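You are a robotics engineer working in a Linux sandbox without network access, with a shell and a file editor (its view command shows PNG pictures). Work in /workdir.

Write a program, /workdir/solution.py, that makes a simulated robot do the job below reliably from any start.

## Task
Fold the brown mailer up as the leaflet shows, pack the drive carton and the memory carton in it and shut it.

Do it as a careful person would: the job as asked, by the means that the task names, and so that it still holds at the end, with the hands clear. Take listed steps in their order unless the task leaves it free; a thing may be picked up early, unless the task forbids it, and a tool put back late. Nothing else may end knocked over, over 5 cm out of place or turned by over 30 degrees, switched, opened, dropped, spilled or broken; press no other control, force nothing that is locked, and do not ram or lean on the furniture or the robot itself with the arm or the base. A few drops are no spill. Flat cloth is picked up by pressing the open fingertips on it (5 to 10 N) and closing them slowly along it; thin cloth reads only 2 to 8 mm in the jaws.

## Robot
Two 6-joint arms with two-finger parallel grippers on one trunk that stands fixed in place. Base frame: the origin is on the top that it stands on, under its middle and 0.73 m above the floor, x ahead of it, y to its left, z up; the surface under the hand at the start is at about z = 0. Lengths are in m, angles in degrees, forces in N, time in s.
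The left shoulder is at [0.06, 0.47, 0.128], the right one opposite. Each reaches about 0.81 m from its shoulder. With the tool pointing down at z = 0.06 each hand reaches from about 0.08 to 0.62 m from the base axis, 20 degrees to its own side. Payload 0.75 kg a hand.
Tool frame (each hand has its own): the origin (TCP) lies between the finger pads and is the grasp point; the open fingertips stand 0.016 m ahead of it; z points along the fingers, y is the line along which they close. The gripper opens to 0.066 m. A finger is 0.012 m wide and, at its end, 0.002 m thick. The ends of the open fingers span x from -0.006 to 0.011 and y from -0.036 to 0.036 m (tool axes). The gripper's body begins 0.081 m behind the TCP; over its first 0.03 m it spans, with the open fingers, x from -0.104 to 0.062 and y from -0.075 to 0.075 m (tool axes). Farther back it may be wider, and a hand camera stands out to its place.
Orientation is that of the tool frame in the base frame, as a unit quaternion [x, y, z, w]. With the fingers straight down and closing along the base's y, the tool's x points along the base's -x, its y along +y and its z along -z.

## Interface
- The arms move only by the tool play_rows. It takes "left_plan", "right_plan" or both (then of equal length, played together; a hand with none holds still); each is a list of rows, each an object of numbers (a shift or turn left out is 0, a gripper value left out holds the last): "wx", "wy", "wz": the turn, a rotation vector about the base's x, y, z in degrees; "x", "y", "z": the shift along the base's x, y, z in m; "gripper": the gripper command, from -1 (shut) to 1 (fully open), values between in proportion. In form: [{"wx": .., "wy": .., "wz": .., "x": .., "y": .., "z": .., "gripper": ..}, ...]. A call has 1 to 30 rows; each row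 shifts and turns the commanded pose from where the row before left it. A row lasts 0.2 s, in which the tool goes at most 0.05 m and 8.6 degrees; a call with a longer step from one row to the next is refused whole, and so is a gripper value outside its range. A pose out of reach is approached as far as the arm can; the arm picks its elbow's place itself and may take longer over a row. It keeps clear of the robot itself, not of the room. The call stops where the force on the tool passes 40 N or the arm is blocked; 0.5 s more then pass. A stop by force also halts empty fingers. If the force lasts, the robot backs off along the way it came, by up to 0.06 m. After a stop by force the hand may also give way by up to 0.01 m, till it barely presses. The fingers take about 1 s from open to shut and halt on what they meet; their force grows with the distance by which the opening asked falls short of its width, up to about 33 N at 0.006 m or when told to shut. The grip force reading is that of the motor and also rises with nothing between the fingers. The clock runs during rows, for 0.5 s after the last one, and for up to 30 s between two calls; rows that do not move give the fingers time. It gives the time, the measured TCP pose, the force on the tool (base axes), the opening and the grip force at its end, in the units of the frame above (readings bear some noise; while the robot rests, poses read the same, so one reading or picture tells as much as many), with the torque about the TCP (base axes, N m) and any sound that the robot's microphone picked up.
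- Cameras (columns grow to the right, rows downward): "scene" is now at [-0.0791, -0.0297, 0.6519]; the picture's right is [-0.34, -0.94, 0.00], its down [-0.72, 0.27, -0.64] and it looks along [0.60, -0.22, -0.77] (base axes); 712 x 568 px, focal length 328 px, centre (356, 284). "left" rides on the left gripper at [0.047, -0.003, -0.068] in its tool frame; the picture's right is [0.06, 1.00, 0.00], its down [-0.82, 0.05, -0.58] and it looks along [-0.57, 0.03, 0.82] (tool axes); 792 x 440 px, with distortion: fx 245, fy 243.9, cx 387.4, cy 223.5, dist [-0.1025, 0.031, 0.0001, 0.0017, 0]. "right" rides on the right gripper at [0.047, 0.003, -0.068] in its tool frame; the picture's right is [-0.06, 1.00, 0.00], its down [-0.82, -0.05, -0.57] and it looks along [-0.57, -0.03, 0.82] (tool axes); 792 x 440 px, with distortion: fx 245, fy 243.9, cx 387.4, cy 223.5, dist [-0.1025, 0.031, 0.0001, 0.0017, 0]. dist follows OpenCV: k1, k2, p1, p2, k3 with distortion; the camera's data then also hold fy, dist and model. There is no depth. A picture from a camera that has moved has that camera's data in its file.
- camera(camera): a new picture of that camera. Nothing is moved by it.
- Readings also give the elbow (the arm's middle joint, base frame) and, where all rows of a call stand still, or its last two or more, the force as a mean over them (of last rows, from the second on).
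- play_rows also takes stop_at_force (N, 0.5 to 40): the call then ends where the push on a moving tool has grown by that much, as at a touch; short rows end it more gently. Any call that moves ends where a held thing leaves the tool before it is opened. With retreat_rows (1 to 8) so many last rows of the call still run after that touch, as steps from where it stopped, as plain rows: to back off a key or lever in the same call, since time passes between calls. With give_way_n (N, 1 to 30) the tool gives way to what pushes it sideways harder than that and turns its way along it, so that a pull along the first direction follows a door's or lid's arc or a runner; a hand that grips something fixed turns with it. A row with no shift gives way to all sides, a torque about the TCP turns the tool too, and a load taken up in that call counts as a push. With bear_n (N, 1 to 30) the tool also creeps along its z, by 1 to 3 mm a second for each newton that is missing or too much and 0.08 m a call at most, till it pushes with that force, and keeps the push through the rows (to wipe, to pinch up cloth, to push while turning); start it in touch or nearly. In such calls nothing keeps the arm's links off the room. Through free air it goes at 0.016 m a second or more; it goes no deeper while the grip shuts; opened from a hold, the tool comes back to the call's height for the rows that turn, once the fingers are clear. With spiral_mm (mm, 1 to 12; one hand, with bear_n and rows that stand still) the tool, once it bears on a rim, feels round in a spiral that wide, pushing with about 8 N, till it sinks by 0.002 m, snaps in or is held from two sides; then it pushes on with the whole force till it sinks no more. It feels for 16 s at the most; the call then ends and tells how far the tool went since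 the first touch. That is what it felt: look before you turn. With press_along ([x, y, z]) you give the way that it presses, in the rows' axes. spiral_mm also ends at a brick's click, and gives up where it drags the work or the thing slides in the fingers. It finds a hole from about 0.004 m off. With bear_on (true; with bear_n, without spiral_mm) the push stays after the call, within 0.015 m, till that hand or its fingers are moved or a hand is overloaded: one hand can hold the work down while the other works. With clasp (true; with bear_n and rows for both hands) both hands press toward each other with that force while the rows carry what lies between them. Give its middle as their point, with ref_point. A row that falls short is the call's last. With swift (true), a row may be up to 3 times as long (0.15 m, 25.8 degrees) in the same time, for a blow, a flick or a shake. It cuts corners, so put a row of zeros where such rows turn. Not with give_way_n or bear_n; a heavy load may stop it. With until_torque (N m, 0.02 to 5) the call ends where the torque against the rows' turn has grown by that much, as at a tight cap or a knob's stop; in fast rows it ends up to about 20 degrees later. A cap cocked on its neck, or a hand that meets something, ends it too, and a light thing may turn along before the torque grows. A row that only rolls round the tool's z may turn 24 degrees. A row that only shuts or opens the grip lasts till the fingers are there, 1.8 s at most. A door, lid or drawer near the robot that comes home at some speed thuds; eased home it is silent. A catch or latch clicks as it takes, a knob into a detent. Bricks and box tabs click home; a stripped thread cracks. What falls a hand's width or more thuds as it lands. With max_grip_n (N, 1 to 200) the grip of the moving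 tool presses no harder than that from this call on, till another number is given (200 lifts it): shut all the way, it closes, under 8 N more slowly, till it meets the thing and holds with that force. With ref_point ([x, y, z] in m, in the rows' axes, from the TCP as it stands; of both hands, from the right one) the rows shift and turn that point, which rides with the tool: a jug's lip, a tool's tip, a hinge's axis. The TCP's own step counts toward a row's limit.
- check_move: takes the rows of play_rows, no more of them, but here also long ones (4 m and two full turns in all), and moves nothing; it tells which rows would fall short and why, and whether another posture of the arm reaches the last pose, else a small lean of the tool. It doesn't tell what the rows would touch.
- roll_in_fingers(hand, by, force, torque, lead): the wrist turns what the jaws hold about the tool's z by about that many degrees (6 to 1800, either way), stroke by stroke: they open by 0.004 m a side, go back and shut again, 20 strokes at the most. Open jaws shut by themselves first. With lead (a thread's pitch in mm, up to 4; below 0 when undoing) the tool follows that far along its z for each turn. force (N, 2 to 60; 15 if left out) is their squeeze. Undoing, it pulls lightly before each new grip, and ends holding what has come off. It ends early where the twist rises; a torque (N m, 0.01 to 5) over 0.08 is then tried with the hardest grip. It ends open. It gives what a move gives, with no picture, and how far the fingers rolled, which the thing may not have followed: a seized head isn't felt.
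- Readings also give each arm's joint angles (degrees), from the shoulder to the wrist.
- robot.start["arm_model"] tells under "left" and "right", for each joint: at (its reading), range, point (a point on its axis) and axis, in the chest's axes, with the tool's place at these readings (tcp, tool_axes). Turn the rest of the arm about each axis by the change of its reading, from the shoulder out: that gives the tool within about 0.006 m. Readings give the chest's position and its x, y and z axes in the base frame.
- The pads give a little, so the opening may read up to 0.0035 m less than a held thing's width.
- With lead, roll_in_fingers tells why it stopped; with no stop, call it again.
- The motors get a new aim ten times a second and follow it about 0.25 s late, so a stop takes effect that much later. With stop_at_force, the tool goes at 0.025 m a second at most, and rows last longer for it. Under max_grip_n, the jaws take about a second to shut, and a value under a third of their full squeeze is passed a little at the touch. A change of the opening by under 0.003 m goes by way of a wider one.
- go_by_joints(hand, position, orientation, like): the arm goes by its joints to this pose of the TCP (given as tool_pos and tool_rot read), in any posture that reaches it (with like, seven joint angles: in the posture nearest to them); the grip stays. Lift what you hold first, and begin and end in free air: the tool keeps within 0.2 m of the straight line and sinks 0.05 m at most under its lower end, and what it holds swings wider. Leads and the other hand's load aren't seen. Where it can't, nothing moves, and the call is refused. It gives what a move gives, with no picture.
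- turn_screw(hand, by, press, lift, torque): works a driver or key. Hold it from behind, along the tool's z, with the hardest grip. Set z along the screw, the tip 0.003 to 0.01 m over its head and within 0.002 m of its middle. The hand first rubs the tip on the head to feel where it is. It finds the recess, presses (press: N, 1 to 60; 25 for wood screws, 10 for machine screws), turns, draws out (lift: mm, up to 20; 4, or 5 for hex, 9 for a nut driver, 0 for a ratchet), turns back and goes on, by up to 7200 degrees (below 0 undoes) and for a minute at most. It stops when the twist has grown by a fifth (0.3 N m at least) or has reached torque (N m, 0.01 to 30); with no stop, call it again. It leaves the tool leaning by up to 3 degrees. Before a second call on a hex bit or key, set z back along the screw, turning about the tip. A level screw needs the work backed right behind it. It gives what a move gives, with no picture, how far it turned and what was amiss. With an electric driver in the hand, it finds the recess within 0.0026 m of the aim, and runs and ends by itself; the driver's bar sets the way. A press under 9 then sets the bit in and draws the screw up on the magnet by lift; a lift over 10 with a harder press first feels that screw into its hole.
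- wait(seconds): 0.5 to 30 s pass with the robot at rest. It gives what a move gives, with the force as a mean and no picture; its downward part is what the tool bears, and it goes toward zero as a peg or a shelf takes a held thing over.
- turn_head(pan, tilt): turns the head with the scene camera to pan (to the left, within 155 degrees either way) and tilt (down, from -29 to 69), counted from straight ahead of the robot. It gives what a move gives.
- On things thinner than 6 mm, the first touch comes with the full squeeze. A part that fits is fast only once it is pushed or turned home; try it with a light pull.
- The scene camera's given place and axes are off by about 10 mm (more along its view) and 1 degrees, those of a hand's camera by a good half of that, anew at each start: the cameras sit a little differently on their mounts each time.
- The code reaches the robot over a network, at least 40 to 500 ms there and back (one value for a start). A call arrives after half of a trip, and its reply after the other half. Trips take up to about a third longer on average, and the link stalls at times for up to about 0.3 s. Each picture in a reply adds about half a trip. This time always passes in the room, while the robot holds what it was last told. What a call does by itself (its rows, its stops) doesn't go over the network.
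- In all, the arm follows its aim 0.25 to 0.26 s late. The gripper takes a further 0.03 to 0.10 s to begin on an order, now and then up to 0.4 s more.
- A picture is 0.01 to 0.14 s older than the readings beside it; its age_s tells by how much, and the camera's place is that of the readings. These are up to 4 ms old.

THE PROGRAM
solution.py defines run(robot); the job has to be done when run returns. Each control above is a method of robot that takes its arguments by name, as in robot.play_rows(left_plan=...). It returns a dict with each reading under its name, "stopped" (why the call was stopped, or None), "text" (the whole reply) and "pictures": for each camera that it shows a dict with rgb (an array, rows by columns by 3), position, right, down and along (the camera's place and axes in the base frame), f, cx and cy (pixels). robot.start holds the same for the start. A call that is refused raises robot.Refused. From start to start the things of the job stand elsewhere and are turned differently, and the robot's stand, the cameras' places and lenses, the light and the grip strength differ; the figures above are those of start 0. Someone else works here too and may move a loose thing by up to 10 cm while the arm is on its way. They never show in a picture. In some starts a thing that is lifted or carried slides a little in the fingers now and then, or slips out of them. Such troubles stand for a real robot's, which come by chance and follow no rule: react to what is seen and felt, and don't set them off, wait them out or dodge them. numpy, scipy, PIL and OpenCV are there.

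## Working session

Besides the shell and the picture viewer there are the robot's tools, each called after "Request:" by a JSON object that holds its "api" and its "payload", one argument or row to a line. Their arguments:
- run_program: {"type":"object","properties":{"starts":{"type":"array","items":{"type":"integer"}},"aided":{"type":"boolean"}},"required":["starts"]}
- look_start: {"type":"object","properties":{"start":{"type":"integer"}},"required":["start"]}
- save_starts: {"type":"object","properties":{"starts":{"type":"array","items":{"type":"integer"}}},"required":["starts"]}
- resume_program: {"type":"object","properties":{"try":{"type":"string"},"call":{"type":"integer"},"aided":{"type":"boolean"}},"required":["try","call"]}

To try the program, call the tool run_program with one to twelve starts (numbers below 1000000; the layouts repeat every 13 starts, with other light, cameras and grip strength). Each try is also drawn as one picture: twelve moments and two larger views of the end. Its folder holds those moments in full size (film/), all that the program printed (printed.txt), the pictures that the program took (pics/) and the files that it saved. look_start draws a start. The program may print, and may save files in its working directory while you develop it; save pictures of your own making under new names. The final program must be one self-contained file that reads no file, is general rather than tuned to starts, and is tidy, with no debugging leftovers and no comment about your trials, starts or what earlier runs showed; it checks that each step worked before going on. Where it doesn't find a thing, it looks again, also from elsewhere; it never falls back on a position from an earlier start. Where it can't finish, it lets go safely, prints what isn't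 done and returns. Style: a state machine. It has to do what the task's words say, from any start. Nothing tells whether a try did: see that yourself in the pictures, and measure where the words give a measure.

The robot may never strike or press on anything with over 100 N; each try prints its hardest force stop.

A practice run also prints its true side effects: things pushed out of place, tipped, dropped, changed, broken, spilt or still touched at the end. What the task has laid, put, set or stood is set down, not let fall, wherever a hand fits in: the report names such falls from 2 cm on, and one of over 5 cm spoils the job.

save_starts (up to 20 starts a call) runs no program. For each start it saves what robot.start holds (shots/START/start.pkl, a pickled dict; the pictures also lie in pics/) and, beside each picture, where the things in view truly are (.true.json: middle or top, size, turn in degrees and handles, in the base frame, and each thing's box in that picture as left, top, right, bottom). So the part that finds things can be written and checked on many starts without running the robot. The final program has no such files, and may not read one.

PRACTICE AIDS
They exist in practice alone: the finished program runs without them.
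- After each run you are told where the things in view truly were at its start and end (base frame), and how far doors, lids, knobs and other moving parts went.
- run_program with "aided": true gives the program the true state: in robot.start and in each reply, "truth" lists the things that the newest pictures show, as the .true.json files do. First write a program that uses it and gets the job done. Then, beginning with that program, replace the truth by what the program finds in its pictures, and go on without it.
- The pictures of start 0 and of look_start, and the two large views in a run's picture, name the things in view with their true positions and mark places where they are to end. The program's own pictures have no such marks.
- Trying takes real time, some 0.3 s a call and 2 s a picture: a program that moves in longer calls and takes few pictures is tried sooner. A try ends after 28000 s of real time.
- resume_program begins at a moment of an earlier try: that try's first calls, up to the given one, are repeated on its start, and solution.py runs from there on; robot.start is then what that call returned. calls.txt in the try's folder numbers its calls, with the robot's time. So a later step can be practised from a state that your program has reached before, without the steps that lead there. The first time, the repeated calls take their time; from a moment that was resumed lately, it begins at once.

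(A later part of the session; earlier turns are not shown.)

```bash
cd /workdir; wc -l src/*.py; cat src/core.py
```

```text
   106 src/blank.py
   262 src/core.py
   118 src/dev.py
   804 src/job.py
   380 src/see.py
   185 src/stage.py
   155 src/stage_old.py
  2010 total
"""Folds a flat mailer into a box, packs two cartons in it and shuts it, with two arms."""
import re
from collections import Counter, namedtuple
from functools import lru_cache
from itertools import dropwhile, product

import cv2
import numpy as np
from scipy.fft import fft2, ifft2, next_fast_len
from scipy.ndimage import map_coordinates
from scipy.optimize import least_squares
from scipy.spatial.transform import Rotation

HANDS = ("left", "right")
X, Y, Z = np.eye(3)


class Failed(Exception):
    """A step did not do what it should."""


# ---------------------------------------------------------------- poses (4 x 4 matrices)

def spin(vector):
    """Rotation matrix of a rotation vector in radians."""
    return cv2.Rodrigues(np.asarray(vector, float))[0]


def spin_of(matrix):
    return Rotation.from_matrix(matrix).as_rotvec()


def pose(position=(0, 0, 0), rotation=np.eye(3)):
    result = np.eye(4)
    result[:3, :3], result[:3, 3] = rotation, position
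    return result


def turn(axis, degrees, point=(0, 0, 0)):
    """Turn about an axis through a point."""
    rotation = spin(np.radians(degrees) * np.asarray(axis, float))
    return pose(point - rotation @ point, rotation)


def apply(frame, points):
    return np.asarray(points, float) @ frame[:3, :3].T + frame[:3, 3]


def yaw_of(frame):
    return np.degrees(np.arctan2(frame[1, 0], frame[0, 0]))


def on_table(x, y, yaw):
    return pose((x, y, 0)) @ turn(Z, yaw)


def cos_sin(degrees):
    return np.cos(np.radians(degrees)), np.sin(np.radians(degrees))


def pointing(heading, dip, roll=0):
    """Hand turned to a heading and dipped below level; without roll its jaws close level."""
    level = np.array([[0, 0, 1], [0, 1, 0], [-1, 0, 0]])
    return (turn(Z, heading) @ turn(Y, dip) @ turn(X, roll))[:3, :3] @ level


def between(a, b, share, point):
    """Pose on the way from a to b, along which the given tool point runs straight."""
    rotation = spin(share * spin_of(b[:3, :3] @ a[:3, :3].T)) @ a[:3, :3]
    return pose(apply(a, point) * (1 - share) + apply(b, point) * share - rotation @ point, rotation)


# ---------------------------------------------------------------- arms

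TIP = np.array([0.003, 0, 0.016])
OPEN = 0.066


def jaws(opening):
    """The gripper command for an opening."""
    return float(np.clip(2 * opening / OPEN - 1, -1, 1))


class Arm:
    """Kinematics of one arm, with the errors of its readings and the lag of its soft joints."""
    JOINTS = [0, 1, 3, 4, 5, 6]
    FRICTION = np.radians([0.15, 0.8, 0.65, 0.25, 0.3, 0.15])

    def __init__(self, hand, start):
        model, self.hand = start["arm_model"][hand], hand
        chest = pose(start["chest position"], np.transpose(start["chest axes"]))
        axes = np.array(model["axis"], float)[self.JOINTS] @ chest[:3, :3].T
        self.axes = axes / np.linalg.norm(axes, axis=1)[:, None]
        self.points = apply(chest, np.array(model["point"])[self.JOINTS])
        self.zero = np.radians(model["at"])[self.JOINTS]
        self.range = np.radians(np.add(model["range"], [1, -1]))[self.JOINTS]
        self.rest = chest @ pose(model["tcp"], Rotation.from_matrix(np.transpose(model["tool_axes"])).as_matrix())
        self.offset = np.zeros(6)       # true joint angles less the read ones
        self.lag = np.zeros(6)          # read joint angles less the commanded ones, friction aside
        self.sense = np.zeros(6)        # the way each joint last turned
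        self.read(start)
        self.command = self.reading
        self.aim = self.joints

    def chain(self, joints):
        """Tool pose and Jacobian."""
        frame, axes, points = np.eye(4), [], []
        for axis, point, angle in zip(self.axes, self.points, joints - self.zero):
            axes.append(frame[:3, :3] @ axis)
            points.append(apply(frame, point))
            frame = frame @ turn(axis, np.degrees(angle), point)
        frame = frame @ self.rest
        return frame, np.c_[np.cross(axes, frame[:3, 3] - points), axes].T

    def solve(self, goal, joints):
        """Joint angles near the given ones that bring the tool to the goal."""
        for _ in range(30):
            frame, jacobian = self.chain(joints)
            error = np.r_[goal[:3, 3] - frame[:3, 3], spin_of(goal[:3, :3] @ frame[:3, :3].T)]
            if np.abs(error).max() < 2e-5:
                break
            step = np.linalg.solve(jacobian.T @ jacobian + 1e-5 * np.eye(6), jacobian.T @ error)
            joints = np.clip(joints + step / max(1, np.abs(step).max() / 0.4), *self.range.T)
        return joints

    def read(self, reply):
        hand = self.hand
        self.reading = pose(reply[hand + "_tool_pos"], Rotation.from_quat(reply[hand + "_tool_rot"]).as_matrix())
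        self.read_joints = self.solve(self.reading, np.radians(reply[hand + "_joint angles"])[self.JOINTS])
        self.opening = reply[hand + "_opening"]
        self.force = np.array(reply[hand + "_wrist_force"])

    @property
    def joints(self):
        return self.read_joints + self.offset

    @property
    def tool(self):
        return self.chain(self.joints)[0]

    @property
    def goal(self):
        return self.chain(self.aim)[0]

    def swing_to(self, goal):
        """The most that one of the big joints has to turn, in degrees: their drag reads as a force on the tool."""
        return np.degrees(np.abs(self.solve(goal, self.aim) - self.aim)[:3].max())

    def learn_lag(self):
        """Take the present shortfall of a free hand as the lag to be made up for."""
        commanded = self.solve(self.command, self.read_joints)
        self.lag = self.read_joints - commanded + self.FRICTION * self.sense
        self.aim = self.joints

    def row_to(self, goal, haste):
        """The next row of a plan: it leads the goal by the lag and the friction."""
        joints = self.solve(goal, self.aim)
        self.sense = np.clip(self.sense + np.clip((joints - self.aim) / np.radians(0.12), -haste, haste), -1, 1)
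        self.aim = joints
        command = self.chain(np.clip(joints - self.offset - self.lag + self.FRICTION * self.sense, *self.range.T))[0]
        shift = command[:3, 3] - self.command[:3, 3]
        twist = np.degrees(spin_of(command[:3, :3] @ self.command[:3, :3].T))
        shift /= max(1, np.linalg.norm(shift) / 0.049)
        twist /= max(1, np.linalg.norm(twist) / 8.5)
        self.command = pose(self.command[:3, 3] + shift, spin(np.radians(twist)) @ self.command[:3, :3])
        return dict(zip(("x", "y", "z", "wx", "wy", "wz"), map(float, np.r_[shift, twist])))


class Rig:
    """Both arms, moved in true coordinates."""

    def __init__(self, robot):
        self.robot = robot
        self.arms = {hand: Arm(hand, robot.start) for hand in HANDS}
        self.clicks = 0
        self.touching = set()

    def settle(self):
        """Commands each hand to where it is read, so that the commanded poses are known."""
        for hand, arm in self.arms.items():
            self.call("go_by_joints", hand=hand, position=arm.command[:3, 3].tolist(),
                      orientation=Rotation.from_matrix(arm.command[:3, :3]).as_quat().tolist(),
                      like=np.insert(np.degrees(arm.read_joints), 2, 0).tolist())

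    def call(self, name, **arguments):
        reply = getattr(self.robot, name)(**arguments)
        if "left_tool_pos" in reply:
            self.clicks += " ".join(re.findall(r"heard:.*", reply["text"])).count("click")
            for arm in self.arms.values():
                arm.read(reply)
        return reply

    def plan(self, paths, speed, grip, hold):
        """Rows that lead the hands through their poses in step, and the pose that each row is bound for."""
        last = {hand: self.arms[hand].goal for hand in paths}
        plans, bound = {hand: [] for hand in {*paths, *grip}}, []
        opening = {hand: self.arms[hand].opening for hand in grip}
        for index in range(max(map(len, paths.values()), default=0)):
            goals = {hand: path[min(index, len(path) - 1)] for hand, path in paths.items()}
            shift = max(np.linalg.norm(apply(goals[hand], TIP) - apply(last[hand], TIP)) for hand in paths)
            twist = max(np.linalg.norm(spin_of(goals[hand][:3, :3] @ last[hand][:3, :3].T)) for hand in paths)
            swing = max(self.arms[hand].swing_to(goals[hand]) for hand in paths)
            count = int(max(shift / (0.2 * speed), np.degrees(twist) / min(6.5, 2 + 40 * speed), swing / (2 + 12 * speed))) + 1
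            for step in range(1, count + 1):
                bound.append(index)
                for hand in paths:
                    goal = between(last[hand], goals[hand], step / count, TIP)
                    plans[hand].append(self.arms[hand].row_to(goal, haste=40 * speed))
                    if isinstance(grip.get(hand), list):
                        opening[hand] += (grip[hand][min(index, len(grip[hand]) - 1)] - opening[hand]) / (count + 1 - step)
                        plans[hand][-1]["gripper"] = jaws(opening[hand])
            last = goals
        bound += [bound[-1] if bound else 0] * max(hold, not bound)
        for hand, plan in plans.items():
            plan += [{"x": 0.0} for _ in range(len(bound) - len(plan))]
            if hand in grip and not isinstance(grip[hand], list):
                plan[0]["gripper"] = jaws(grip[hand])
        return plans, bound

    def move(self, paths, speed=0.15, grip=None, free=True, hold=0, again=14, **options):
        """Leads the hands through their lists of poses, and goes on after a stop, a few times. A hand that was
        held up goes on more slowly and a little higher; one that met something at its goal stays there."""
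        grip = grip or {}
        paths = {hand: list(path) if isinstance(path, list) else [path] for hand, path in paths.items()}
        for hand in paths:
            if free is True or hand in (free or ()):
                self.arms[hand].learn_lag()
        plans, bound = self.plan(paths, speed, grip, hold)
        for first in range(0, len(bound), 30):
            rows = {hand + "_plan": plan[first:first + 30] for hand, plan in plans.items()}
            reply = self.call("play_rows", **rows, **options)
            stopped = reply["stopped"] or "".join(re.findall(r".* hand out of reach.*", reply["text"]))
            if not stopped:
                continue
            waiting = {hand: [arm.goal] for hand, arm in self.arms.items() if hand not in paths}
            for arm in self.arms.values():
                arm.command, arm.aim = arm.reading, arm.joints
            row = re.search(r"row (\d+)", stopped)
            pressed = {hand for hand in HANDS if f"{hand} hand" in stopped and "held thing" not in stopped}
            again -= 5 if pressed else 1
            if again < 0 or not row:
                raise Failed("a hand does not get where it should: " + stopped.split(" (the readings")[0])
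            index = bound[min(first + int(row[1]), len(bound)) - 1]
            paths = {**waiting, **{hand: path[min(index, len(path) - 1):] for hand, path in paths.items()}}
            self.touching = {hand for hand in pressed if len(paths[hand]) == 1 and self.miss(hand, paths[hand][0]) < 0.016}
            for hand in pressed:
                paths[hand] = [self.arms[hand].goal] if hand in self.touching else [pose(0.003 * Z) @ goal for goal in paths[hand]]
            grip = {hand: value[min(index, len(value) - 1):] if isinstance(value, list) else value for hand, value in grip.items()}
            return self.move(paths, speed * (0.7 if pressed else 1), grip, False, hold, again, **options)

    def miss(self, hand, goal):
        return np.linalg.norm(apply(goal, TIP) - apply(self.arms[hand].tool, TIP))

    def place(self, paths, tolerance=0.0015, **options):
        """Moves free hands, then corrects them until they stand where they should or touch something."""
        self.touching = set()
        self.move(paths, **options)
        goals = {hand: path[-1] if isinstance(path, list) else path for hand, path in paths.items()}
        for _ in range(3):
            goals = {hand: goal for hand, goal in goals.items() if hand not in self.touching and self.miss(hand, goal) > tolerance}
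            if goals:
                self.move(goals)
```

```bash
cd /workdir; sed -n 1,420p src/job.py
```

```text
# ---------------------------------------------------------------- the job
# Places are in mm here. They are written for the left side of the box and mirrored for the right.

HAND = {1: "left", -1: "right"}
MIRROR = np.diag([1.0, -1, 1, 1])
Carton = namedtuple("Carton", "hue length width height place")
CARTONS = {"drive carton": Carton(108, 104, 54, 18, 30), "memory carton": Carton(65, 88, 46, 17, -35)}
EAR = ("front ear", 1)                                          # the ear by which the blank is first gripped
DOWN = pointing(0, 90)
PLACE = {"x": 6, "y": 6, "yaw": 2}                              # how far a mailer on the table may be off
HELD = {"x": 7, "y": 6, "yaw": 3, "tilt": 3, "lift": 1.5, "roll": 1, "front": 3, "back": 4, "lid": 1.5}
TIPPED = {**HELD, "x": 18, "tilt": 9, "lift": 3, "front": 9, "back": 9}
LID_STATES = ("fold_wings", "turn_box", "grip_flap", "tuck_flap", "press_lid")


def placed(position, rotation, point=TIP):
    """The pose of a hand that has a point of its own at the position."""
    return pose(np.asarray(position, float) / 1000 - rotation @ point, rotation)


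def mirrored(frame, side):
    return frame if side > 0 else MIRROR @ frame @ MIRROR


def fingertip(which, opening=OPEN):
    return TIP + [0, which * (opening / 2 + 0.001), 0]


def backed(tool, distance):
    return tool @ pose((0, 0, -distance / 1000))


def spot(panel, angles, point):
    """Where a point of the flat blank gets to when the creases are folded."""
    return apply(folded(panel, angles), np.asarray(point, float) / 1000) * 1000


def apart(a, b):
    """How far, at the most, the corners of two box frames lie from each other."""
    corners = np.array([(0.06, 0.1, 0), (-0.06, -0.1, 0), (0.06, -0.1, 0)])
    return np.linalg.norm(apply(a, corners) - apply(b, corners), axis=1).max() * 1000


def require(condition, problem):
    if not condition:
        raise Failed(problem)


class Job:
    """A state machine: each state is a method that checks its own work and names the next state."""

    def __init__(self, robot):
        self.rig = Rig(robot)
        self.arms = self.rig.arms
        self.eyes = Eyes(self.rig)
        self.shape = {"x": 280, "y": 40, "yaw": 0}      # what is known of the mailer
        self.side = -1                                  # the side that is being built
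        self.holder = None                              # the hand that holds the mailer
        self.ground = 0                                 # the height at which the left fingertip feels the table
        self.load = None                                # where the carton in the right hand was picked up
        self.clicks = Counter()                         # of the tabs, by side
        self.failures = Counter()
        self.failed = None
        self.to_do = ["front wall", "back wall", "right wall", "left wall", *CARTONS, "lid wings", "tuck flap", "lid"]

    def run(self, state="survey"):
        while state != "done":
            state = self.step(state)
        print("Not done: " + ", ".join(self.to_do) if self.to_do else "The mailer is folded, packed and shut.")

    def step(self, state):
        try:
            return getattr(self, state)()
        except (Failed, self.rig.robot.Refused) as failure:
            print(f"{state}: {failure}")
            if state == "give_up":
                return "done"
            if state != "recover":
                self.failed = state
            self.failures[self.failed] += 1
            return "recover" if self.failures[self.failed] < 5 else "give_up"

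    def done(self, part):
        if part in self.to_do:
            self.to_do.remove(part)

    # ------------------------------------------------------------ tools of the states

    @property
    def box(self):
        return box_of(self.shape)

    def at(self, side, position, rotation, point=TIP):
        return self.box @ mirrored(placed(position, rotation, point), side)

    def over(self, side, position, heading, dip, point=TIP):
        """Like at, but heading and dip count from the table, however the box is tipped."""
        tipped = (turn(Z, -self.shape["yaw"]) @ self.box)[:3, :3]
        return self.at(side, position, mirrored(pose(rotation=tipped), side)[:3, :3].T @ pointing(heading, dip), point)

    @staticmethod
    def parked(side):
        return mirrored(placed((285, 285, 190), pointing(-40, 80)), side)

    def park(self, *sides):
        self.rig.move({HAND[side]: self.parked(side) for side in sides}, speed=0.2)

    def withdraw(self, side):
        """A hand lets go of the mailer, backs off and parks."""
        hand = HAND[side]
        arm = self.arms[hand]
        if 0.001 < arm.opening < 0.036:
            self.rig.move({}, grip={hand: 0.036}, hold=3, max_grip_n=200)
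        away = backed(arm.tool, 70 * (arm.tool[2, 3] < 0.18))
        self.rig.move({hand: [away, pose(max(0.18 - away[2, 3], 0) * Z) @ away]}, speed=0.08, free=False)
        self.park(side)

    def doubts(self, shape):
        """How badly a shape goes with the table under it and with the hand that holds it."""
        frames = frames_of(shape)
        heights = np.einsum("nj,nj->n", frames[PIECE_PANEL, 2, :3], PIECE_MIDDLE) + frames[PIECE_PANEL, 2, 3]
        misfits = [min(heights.min() - 0.0005, 0) / 0.003]
        if self.holder:
            grasp = self.grasp_of(shape)
            misfits += [*(apply(grasp, TIP) - apply(self.grasp, TIP)) / [0.005, 0.005, 0.004], *(grasp - self.grasp)[:3, 1] / 0.09]
        return np.array(misfits)

    def look(self, spread, expect=None, hands=(), scan=None):
        """Brings what is known of the mailer up to date; tells how far it lay from where it was thought to."""
        views = [self.eyes.view(name) for name in ("scene", *hands)]
        guess = {**self.shape, **(expect or {})}
        fits = [fit_shape(views, guess, spread, self.doubts)]
        if not self.holder and agreement(views, fits[0][0]) < 0.7:
            fits += [fit_shape(views, other, {**spread, **PLACE}, self.doubts) for other in hunt_shape(views[:1], guess, 120, 30)]
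        shape = max(fits, key=lambda fit: fit[1])[0]
        if scan:
            shape = max(({**shape, **dict(zip(scan, angles))} for angles in product(*scan.values())),
                        key=lambda other: evidence(views[-1:], other, 2) - sum(abs(other[name] - guess.get(name, 0)) for name in scan) / 10)
            shape = fit_shape(views, shape, {**spread, **dict.fromkeys(scan, 3)}, self.doubts)[0]
        self.fit = agreement(views, shape)
        require(self.fit > 0.45, "the mailer is not seen")
        self.shape, self.views = shape, views
        self.feel_front()
        return apart(box_of(guess), self.box)

    def feel_front(self):
        """The jaws that hold the front wall tell its angle better than a picture."""
        if self.holder and self.held_panel == "front":
            x, _, z = self.arms[self.holder].tool[:3, 1] @ self.box[:3, :3]
            self.shape["front"] = np.degrees(np.arctan2(z, x) + np.pi / 2) % 180

    def approach(self, paths, spread=PLACE, **options):
        """Brings hands to their places by the mailer and makes sure that it still lies there."""
        self.rig.place(paths(), **{"tolerance": 0.003, **options})
        shifted = self.look(spread)
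        require(shifted < 20, "the mailer has been moved")
        if shifted > 2:
            self.rig.place({hand: path[-1] if isinstance(path, list) else path for hand, path in paths().items()}, tolerance=0.003)

    def hold(self, side, panel):
        """Notes that a hand holds a panel."""
        self.holder, self.held_panel, self.sink = HAND[side], panel, 0
        arm = self.arms[self.holder]
        if self.rig.miss(self.holder, arm.goal) > 0.007:
            self.rig.move({self.holder: arm.tool}, speed=0.05, free=False)
        self.feel_front()
        self.grasp = self.grasp_of(self.shape)

    def grasp_of(self, shape):
        """The holder's pose on the panel that it holds."""
        return np.linalg.inv(box_of(shape) @ folded(self.held_panel, shape)) @ self.arms[self.holder].tool

    def carry(self, speed=0.1, sink=None, **goal):
        """The holder leads the mailer into another posture, aiming so many mm (sink) into the table."""
        def panel(posture):
            return box_of(posture) @ folded(self.held_panel, posture)

        start = {name: self.shape.get(name, 0) for name in ("x", "y", "yaw", "tilt", "roll", "lift", "front")}
        start["lift"] -= max(self.sink, 0)
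        self.sink = self.sink if sink is None else sink
        goal = {**start, "roll": 0, "lift": -self.sink, **goal}
        grasp = np.linalg.inv(panel(start)) @ self.arms[self.holder].goal
        path = [panel({name: start[name] + share * (goal[name] - start[name]) for name in start}) @ grasp
                for share in np.linspace(0, 1, 5)[1:]]
        self.rig.move({self.holder: path}, speed, free=False, hold=2)
        require(self.arms[self.holder].opening > 0.001, "the mailer has slipped out")
        self.shape.update(goal, lift=max(goal["lift"], 0))

    def lean(self, force=15):
        """The holder presses the tipped mailer down, so that the table keeps it from sliding."""
        for _ in range(4):
            lack = force - self.arms[self.holder].force[2]
            if lack > 2 and self.sink < 22:
                self.carry(0.03, sink=self.sink + min(lack, 7))

    def tip(self, **goal):
        """Brings the mailer, lying on its back wall, to a tilt and its front wall to an angle."""
        for _ in range(5):
            self.carry(0.05, **goal)
            self.lean()
            self.look(TIPPED, {"back": goal["tilt"]} if self.side < 0 else {})
            if all(abs(self.shape[name] - goal[name]) < {"tilt": 3, "front": 2}[name] for name in goal):
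                return
        raise Failed("the mailer does not lie on its back wall")

    # ------------------------------------------------------------ states

    def survey(self):
        """Finds the blank, and from its pictures the errors of the cameras and the joints."""
        self.rig.settle()
        self.rig.move({HAND[side]: self.parked(side) for side in HAND}, speed=0.2, grip=dict.fromkeys(HANDS, OPEN))
        for pan, tilt in ((0, 60), (0, 50), (-20, 58), (20, 58)):
            self.rig.call("turn_head", pan=pan, tilt=tilt)
            scene = self.eyes.view("scene")
            blank = hunt_shape([scene], {"x": 280, "y": 40, "yaw": 0}, 180, 66)[0]
            scene.camera = self.eyes.register(scene, blank)
            if agreement([scene], blank) > 0.7:
                break
        else:
            raise Failed("the flat mailer is not found")
        views = [scene]
        for position, bearing in (((250, 150, 150), (-60, 55, -80)), ((320, 100, 100), (-10, 90, -70)),
                                  ((370, 230, 140), (-130, 55, -80)), ((360, 220, 140), (-90, 45, 30)),
                                  ((170, 90, 150), (-80, 55, 40)), ((245, 165, 110), (-30, 55, 100))):
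            self.rig.move({HAND[side]: mirrored(placed(position, pointing(*bearing)), side) for side in HAND}, speed=0.2, hold=1)
            views += [self.eyes.view(hand) for hand in HANDS]
        self.park(1, -1)
        self.shape = self.eyes.calibrate(views, blank)
        require(np.median([agreement([view], self.shape) for view in views]) > 0.6, "the pictures of the blank disagree")
        return "align"

    def align(self):
        """Slides the blank under two fingertips to where both arms work best."""
        goal = {"x": 255, "y": 65, "yaw": 15}

        def tip(side, shape, height):
            return box_of(shape) @ placed((0, side * 140, height), pointing(-side * 70 - 0.7 * shape["yaw"], 78))

        def pressing(side, shape):
            reach = np.linalg.norm((tip(side, shape, 0)[:3, 3] - self.arms[HAND[side]].points[0])[:2])
            return tip(side, shape, card[side] - 100 * reach ** 3)      # an arm is the softer the farther it reaches

        card = dict.fromkeys(HAND, 4.5)
        self.look(PLACE)
        for _ in range(7):
            off = {name: goal[name] - self.shape[name] for name in goal}
            if max(abs(off["x"]), abs(off["y"]), 2.5 * abs(off["yaw"])) < 12:
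                self.rig.move({HAND[side]: tip(side, self.shape, 110) for side in HAND})
                return "grip_front" if self.shape.get("front", 0) > 25 else "raise_front" if self.shape.get(EAR, 0) > 17 else "lift_ear"
            self.approach(lambda: {HAND[side]: tip(side, self.shape, 25) for side in HAND}, grip=dict.fromkeys(HANDS, 0))
            way = [{name: self.shape[name] + share * (off[name] + np.clip(0.3 * off[name], -6, 6)) for name in goal}
                   for share in np.linspace(0, 1, 4)]
            self.rig.move({HAND[side]: pressing(side, way[0]) for side in HAND}, speed=0.03)
            card = {side: apply(self.arms[hand].tool, TIP)[2] * 1000 for side, hand in HAND.items()}
            self.rig.move({HAND[side]: [pressing(side, shape) for shape in way[1:]] + [tip(side, way[-1], 25)] for side in HAND},
                          speed=0.05, free=False)
            self.look({"x": 12, "y": 12, "yaw": 4}, goal)
        raise Failed("the blank does not slide")

    def lift_ear(self):
        """The right hand pins the blank; a left fingertip bears on the edge of the front ear and raises it."""
        lower, pin, rod = fingertip(1), pointing(90, 55, 90), pointing(-149, 66, -90)
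        edge, outward = np.array([112.0, 137, 0]), np.array([*cos_sin(31), 0])
        self.rig.move({"right": self.at(1, (-40, -60, 60), pin), "left": self.at(1, (90, 170, 80), pointing(-120, 75, -45))},
                      grip={"left": OPEN, "right": 0})
        self.rig.move({"right": self.at(1, (-35, 40, 30), pin), "left": self.at(1, edge + 12 * outward + 50 * Z, rod, lower)})
        for _ in range(5):
            self.approach(lambda: {"right": self.at(1, (-33, 50, 20), pin), "left": self.at(1, edge + 10 * outward + 12 * Z, rod, lower)})
            radial = (apply(self.box, edge / 1000) - self.arms["left"].points[0]) * [1, 1, 0] @ self.box[:3, :3]
            radial /= np.linalg.norm(radial)
            push = -24 * (outward - 0.6 * (outward @ radial) * radial)
            self.rig.move({"right": self.at(1, (-33, 45, -15), pin), "left": self.at(1, edge + 10 * outward - 8 * Z, rod, lower)}, speed=0.04)
            self.ground = apply(self.arms["left"].tool, lower)[2] * 1000
            self.rig.move({"left": self.at(1, edge + push + (self.ground - 5.5) * Z, rod, lower)}, speed=0.04, free=False)
            self.rig.move({"left": [self.at(1, spot(EAR, {EAR: angle, "front": angle / 4}, edge) + share * push, rod, lower)
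                                    for angle, share in ((0, 0.6), (15, 0.6), (30, 0.7), (46, 0.9))]}, speed=0.03, free=False)
            self.rig.move({"left": self.at(1, edge + 20 * outward + 35 * Z, rod, lower), "right": self.at(1, (-33, 45, 20), pin)},
                          speed=0.06, free=False)
            self.look({**PLACE, "front": 1}, {EAR: 28}, hands=["left"], scan={EAR: range(0, 50, 3)})
            if self.shape[EAR] > 17:
                return "raise_front"
        raise Failed("the front ear does not come off the table")

    def raise_front(self):
        """The left hand slips a finger under the raised ear, grips it and creases the front wall by it."""
        lower, pin = fingertip(1), pointing(90, 55, 90)
        grasp = placed((88, 105, HALF), pointing(-120, 0, -90))
        scoop = (folded(EAR, {EAR: 58}) @ grasp)[:3, :3]

        def by_ear(front):
            return self.box @ folded(EAR, {EAR: min(80, 58 + 0.4 * front), "front": front}) @ grasp

        self.approach(lambda: {"left": self.at(1, (112, 165, 30), scoop, lower), "right": self.at(1, (0, -15, 30), pin)},
                      grip={"left": OPEN, "right": 0}, tolerance=0.006)
        self.rig.place({"left": self.at(1, (105, 160, self.ground + 6), scoop, lower), "right": self.at(1, (0, -15, 20), pin)}, tolerance=0.003)
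        self.rig.move({"right": self.at(1, (0, -20, -15), pin)}, speed=0.05)
        self.rig.move({"left": [self.at(1, (x, y, self.ground + z), scoop, lower) for x, y, z in ((98, 135, 5), (87, 102, 8))]}, speed=0.05)
        self.rig.move({"left": by_ear(0)}, speed=0.015, grip={"left": [0.012]}, free=False, hold=1)
        self.rig.move({}, grip={"left": 0}, hold=4)
        require(self.arms["left"].opening > 0.001, "the front ear is not gripped")
        self.rig.move({"left": [by_ear(front) for front in (15, 30, 45, 60, 72, 85)]}, speed=0.06, free=False, hold=3)
        self.rig.move({"left": by_ear(55)}, speed=0.06, free=False)
        self.rig.move({}, grip={"left": 0.03}, hold=3)
        self.rig.move({"left": backed(by_ear(55), 70)}, speed=0.08, free=False)
        self.rig.move({"right": self.at(1, (0, -25, 40), pin)}, speed=0.06, free=False)
        self.rig.move({"right": self.at(1, (-40, -190, 130), pointing(40, 70)), "left": self.at(1, (80, 130, 120), pointing(-90, 85))})
        self.look({**PLACE, "front": 6, EAR: 6}, {"front": 44, EAR: 46}, scan={"front": range(0, 70, 4)})
        require(self.shape["front"] > 25, "the front wall does not stay up")
        self.done("front wall")
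        return "grip_front"

    def grip_front(self):
        """The left hand takes the front wall upright between its jaws; it holds the mailer by it from now on."""
        def astride(front, depth=0):
            return self.box @ folded("front", {"front": front}) @ placed((75 + depth, 45, HALF), turn(Y, 90)[:3, :3] @ pointing(-90, 63))

        slope = np.clip(self.shape["front"] + 8, 50, 90)
        self.approach(lambda: {"left": [backed(astride(slope, 10), 90), backed(astride(slope, 10), 62)]}, grip={"left": 0.05})
        self.rig.move({"left": astride(slope, 10)}, speed=0.06)
        self.rig.move({"left": astride(slope)}, speed=0.02, grip={"left": 0.012}, hold=2)
        self.rig.move({}, grip={"left": 0}, hold=4)
        require(0.001 < self.arms["left"].opening < 0.004, "the front wall is not gripped")
        self.rig.move({"left": [astride(front) for front in np.linspace(slope, 90, 4)[1:]]}, speed=0.06, free=False, hold=2)
        self.look({**PLACE, "front": 1}, {"front": 90})
        self.hold(1, "front")
        return "raise_back"

    def raise_back(self):
        """The right hand pins the back wall while the left tips the floor up and over against it."""
        pin = pointing(-30, 50, -30)
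        self.carry(x=360, y=60, yaw=4)
        self.look(HELD)
        flat = dict(self.shape)
        self.rig.place({"right": [self.at(-1, (-114, 130, 90), pin), self.at(-1, (-114, 80, 20), pin)]}, grip={"right": 0}, tolerance=0.003)
        self.rig.move({"right": self.at(-1, (-112, 82, -12), pin)}, speed=0.04)
        self.carry(tilt=50, front=50)
        self.carry(tilt=95, front=30, sink=8)
        self.lean()
        self.rig.move({"right": [box_of(flat) @ mirrored(placed(position, pin), -1)
                                 for position in ((-118, 84, 10), (-170, 140, 20), (-150, 230, 90))]}, speed=0.08, free=False)
        self.carry(tilt=120)
        self.carry(tilt=60, front=50, sink=0, x=375)
        self.carry(tilt=0, front=90)
        self.carry(x=299, yaw=0)
        self.look({**HELD, "back": 3}, {"back": 53}, scan={"back": range(0, 80, 2)})
        require(self.shape["back"] > 34, "the back wall does not stay up")
        self.done("back wall")
        return "fold_ears"

    def fold_ears(self):
        """The free hand pushes the two ears of its side far round, so that they stay about square."""
        side = self.side
        ears = [("back ear", side), ("front ear", side)][::side]
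        for _ in range(3):
            for ear in dropwhile(lambda ear: self.shape.get(ear, 0) > 66, ears):
                self.push_ear(ear[0])
            self.rig.move({HAND[side]: self.at(side, (0, 205, 75), pointing(-90, 80))}, grip={HAND[side]: OPEN}, hold=2)
            self.look(HELD, dict.fromkeys(ears, 78), hands=[HAND[side]])
            for ear in ears:
                self.shape[ear] = max(range(0, 140, 4), key=lambda angle: brown_cover(self.views[1], {**self.shape, ear: angle}, ear))
            if min(self.shape[ear] for ear in ears) > 66:
                self.rig.move({HAND[side]: self.at(side, (40, 250, 120), pointing(-90, 70))}, grip={HAND[side]: 0})
                return "lay_back"
        raise Failed(f"the ears on the {HAND[side]} do not stay folded")

    def push_ear(self, name):
        side, hand = self.side, HAND[self.side]
        wall, way = ("front", 1) if name == "front ear" else ("back", -1)

        def tip(angle):
            return spot((name, 1), {wall: self.shape[wall], (name, 1): angle}, (way * 96, 133, -3))

        def finger(angle):
            swing = 25 * np.clip(angle / 90, 0, 1) * (self.shape["back"] > 70)
            return pointing(-90, 45, -90) if way > 0 else pointing(-100 - swing, 42, -90)

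        behind = tip(-25) + 14 * min(way, 0) * X
        self.rig.place({hand: [self.at(side, behind + (0, 45, 20), finger(0)), self.at(side, behind + 3 * Z, finger(0))]},
                       tolerance=0.004, grip={hand: 0})
        self.rig.place({hand: [self.at(side, tip(angle), finger(angle)) for angle in (0, 30, 60, 90, 120, 155)]}, speed=0.08, tolerance=0.004)
        self.rig.move({hand: [self.at(side, tip(100), finger(100)), self.at(side, (way * 25, 170, 50), finger(0))]}, speed=0.1, free=False)

    def lay_back(self):
        """Tips the mailer onto its back wall, short of square: the ears then stand clear of the side wall's crease."""
        if self.side < 0:
            self.carry(tilt=45, front=70, sink=-8, x=390, y=60, yaw=3)
            self.carry(tilt=88, front=78, sink=-10, x=410)
            self.carry(0.05, sink=6)
            self.look(TIPPED, {"back": 88})
            require(self.shape["tilt"] > 70, "the mailer does not tip onto its back wall")
            self.lean()
            self.tip(tilt=80, front=80)
        else:
            self.carry(tilt=86, sink=4, x=399, y=0, yaw=0)
            self.look(HELD)
        return "roll_inner" if self.shape.get(("outer", self.side), 0) > 30 else "raise_side"

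    def raise_side(self):
        """A fingertip sweeps the side wall up against the ears."""
        side = self.side
        hand = HAND[side]

        def behind(angle, reach):
            cos, sin = cos_sin(angle)
            return 37, 98 + reach * cos + 6 * sin, HALF + reach * sin - 6 * cos

        self.rig.place({hand: [self.over(side, (100, 220, 40), -100, 60), self.over(side, (100, 260, -30), -115, 60),
                               self.over(side, (35, 200, -25), -115, 60)]}, grip={hand: 0}, tolerance=0.004)
        self.rig.move({hand: [self.over(side, behind(angle, reach), heading, dip) for angle, reach, heading, dip in (
            (0, 100, -115, 60), (20, 100, -115, 60), (40, 100, -115, 60), (60, 95, -105, 50), (88, 85, -105, 50))]}, speed=0.06, free=False)
        self.rig.move({hand: self.over(side, (35, 175, 70), -100, 55)})
        self.look({**HELD, ("outer", side): 6}, {("outer", side): 52, ("front ear", side): 87, ("back ear", side): 87},
                  scan={("outer", side): range(0, 90, 4)})
        require(self.shape["outer", side] > 30, f"the {hand} side wall does not stay up")
        return "roll_inner"

    def span(self, outer, inner, x=-5, dip=22):
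        """The pose and opening that put the working hand's fingertips at two (y, z) places in the box."""
```

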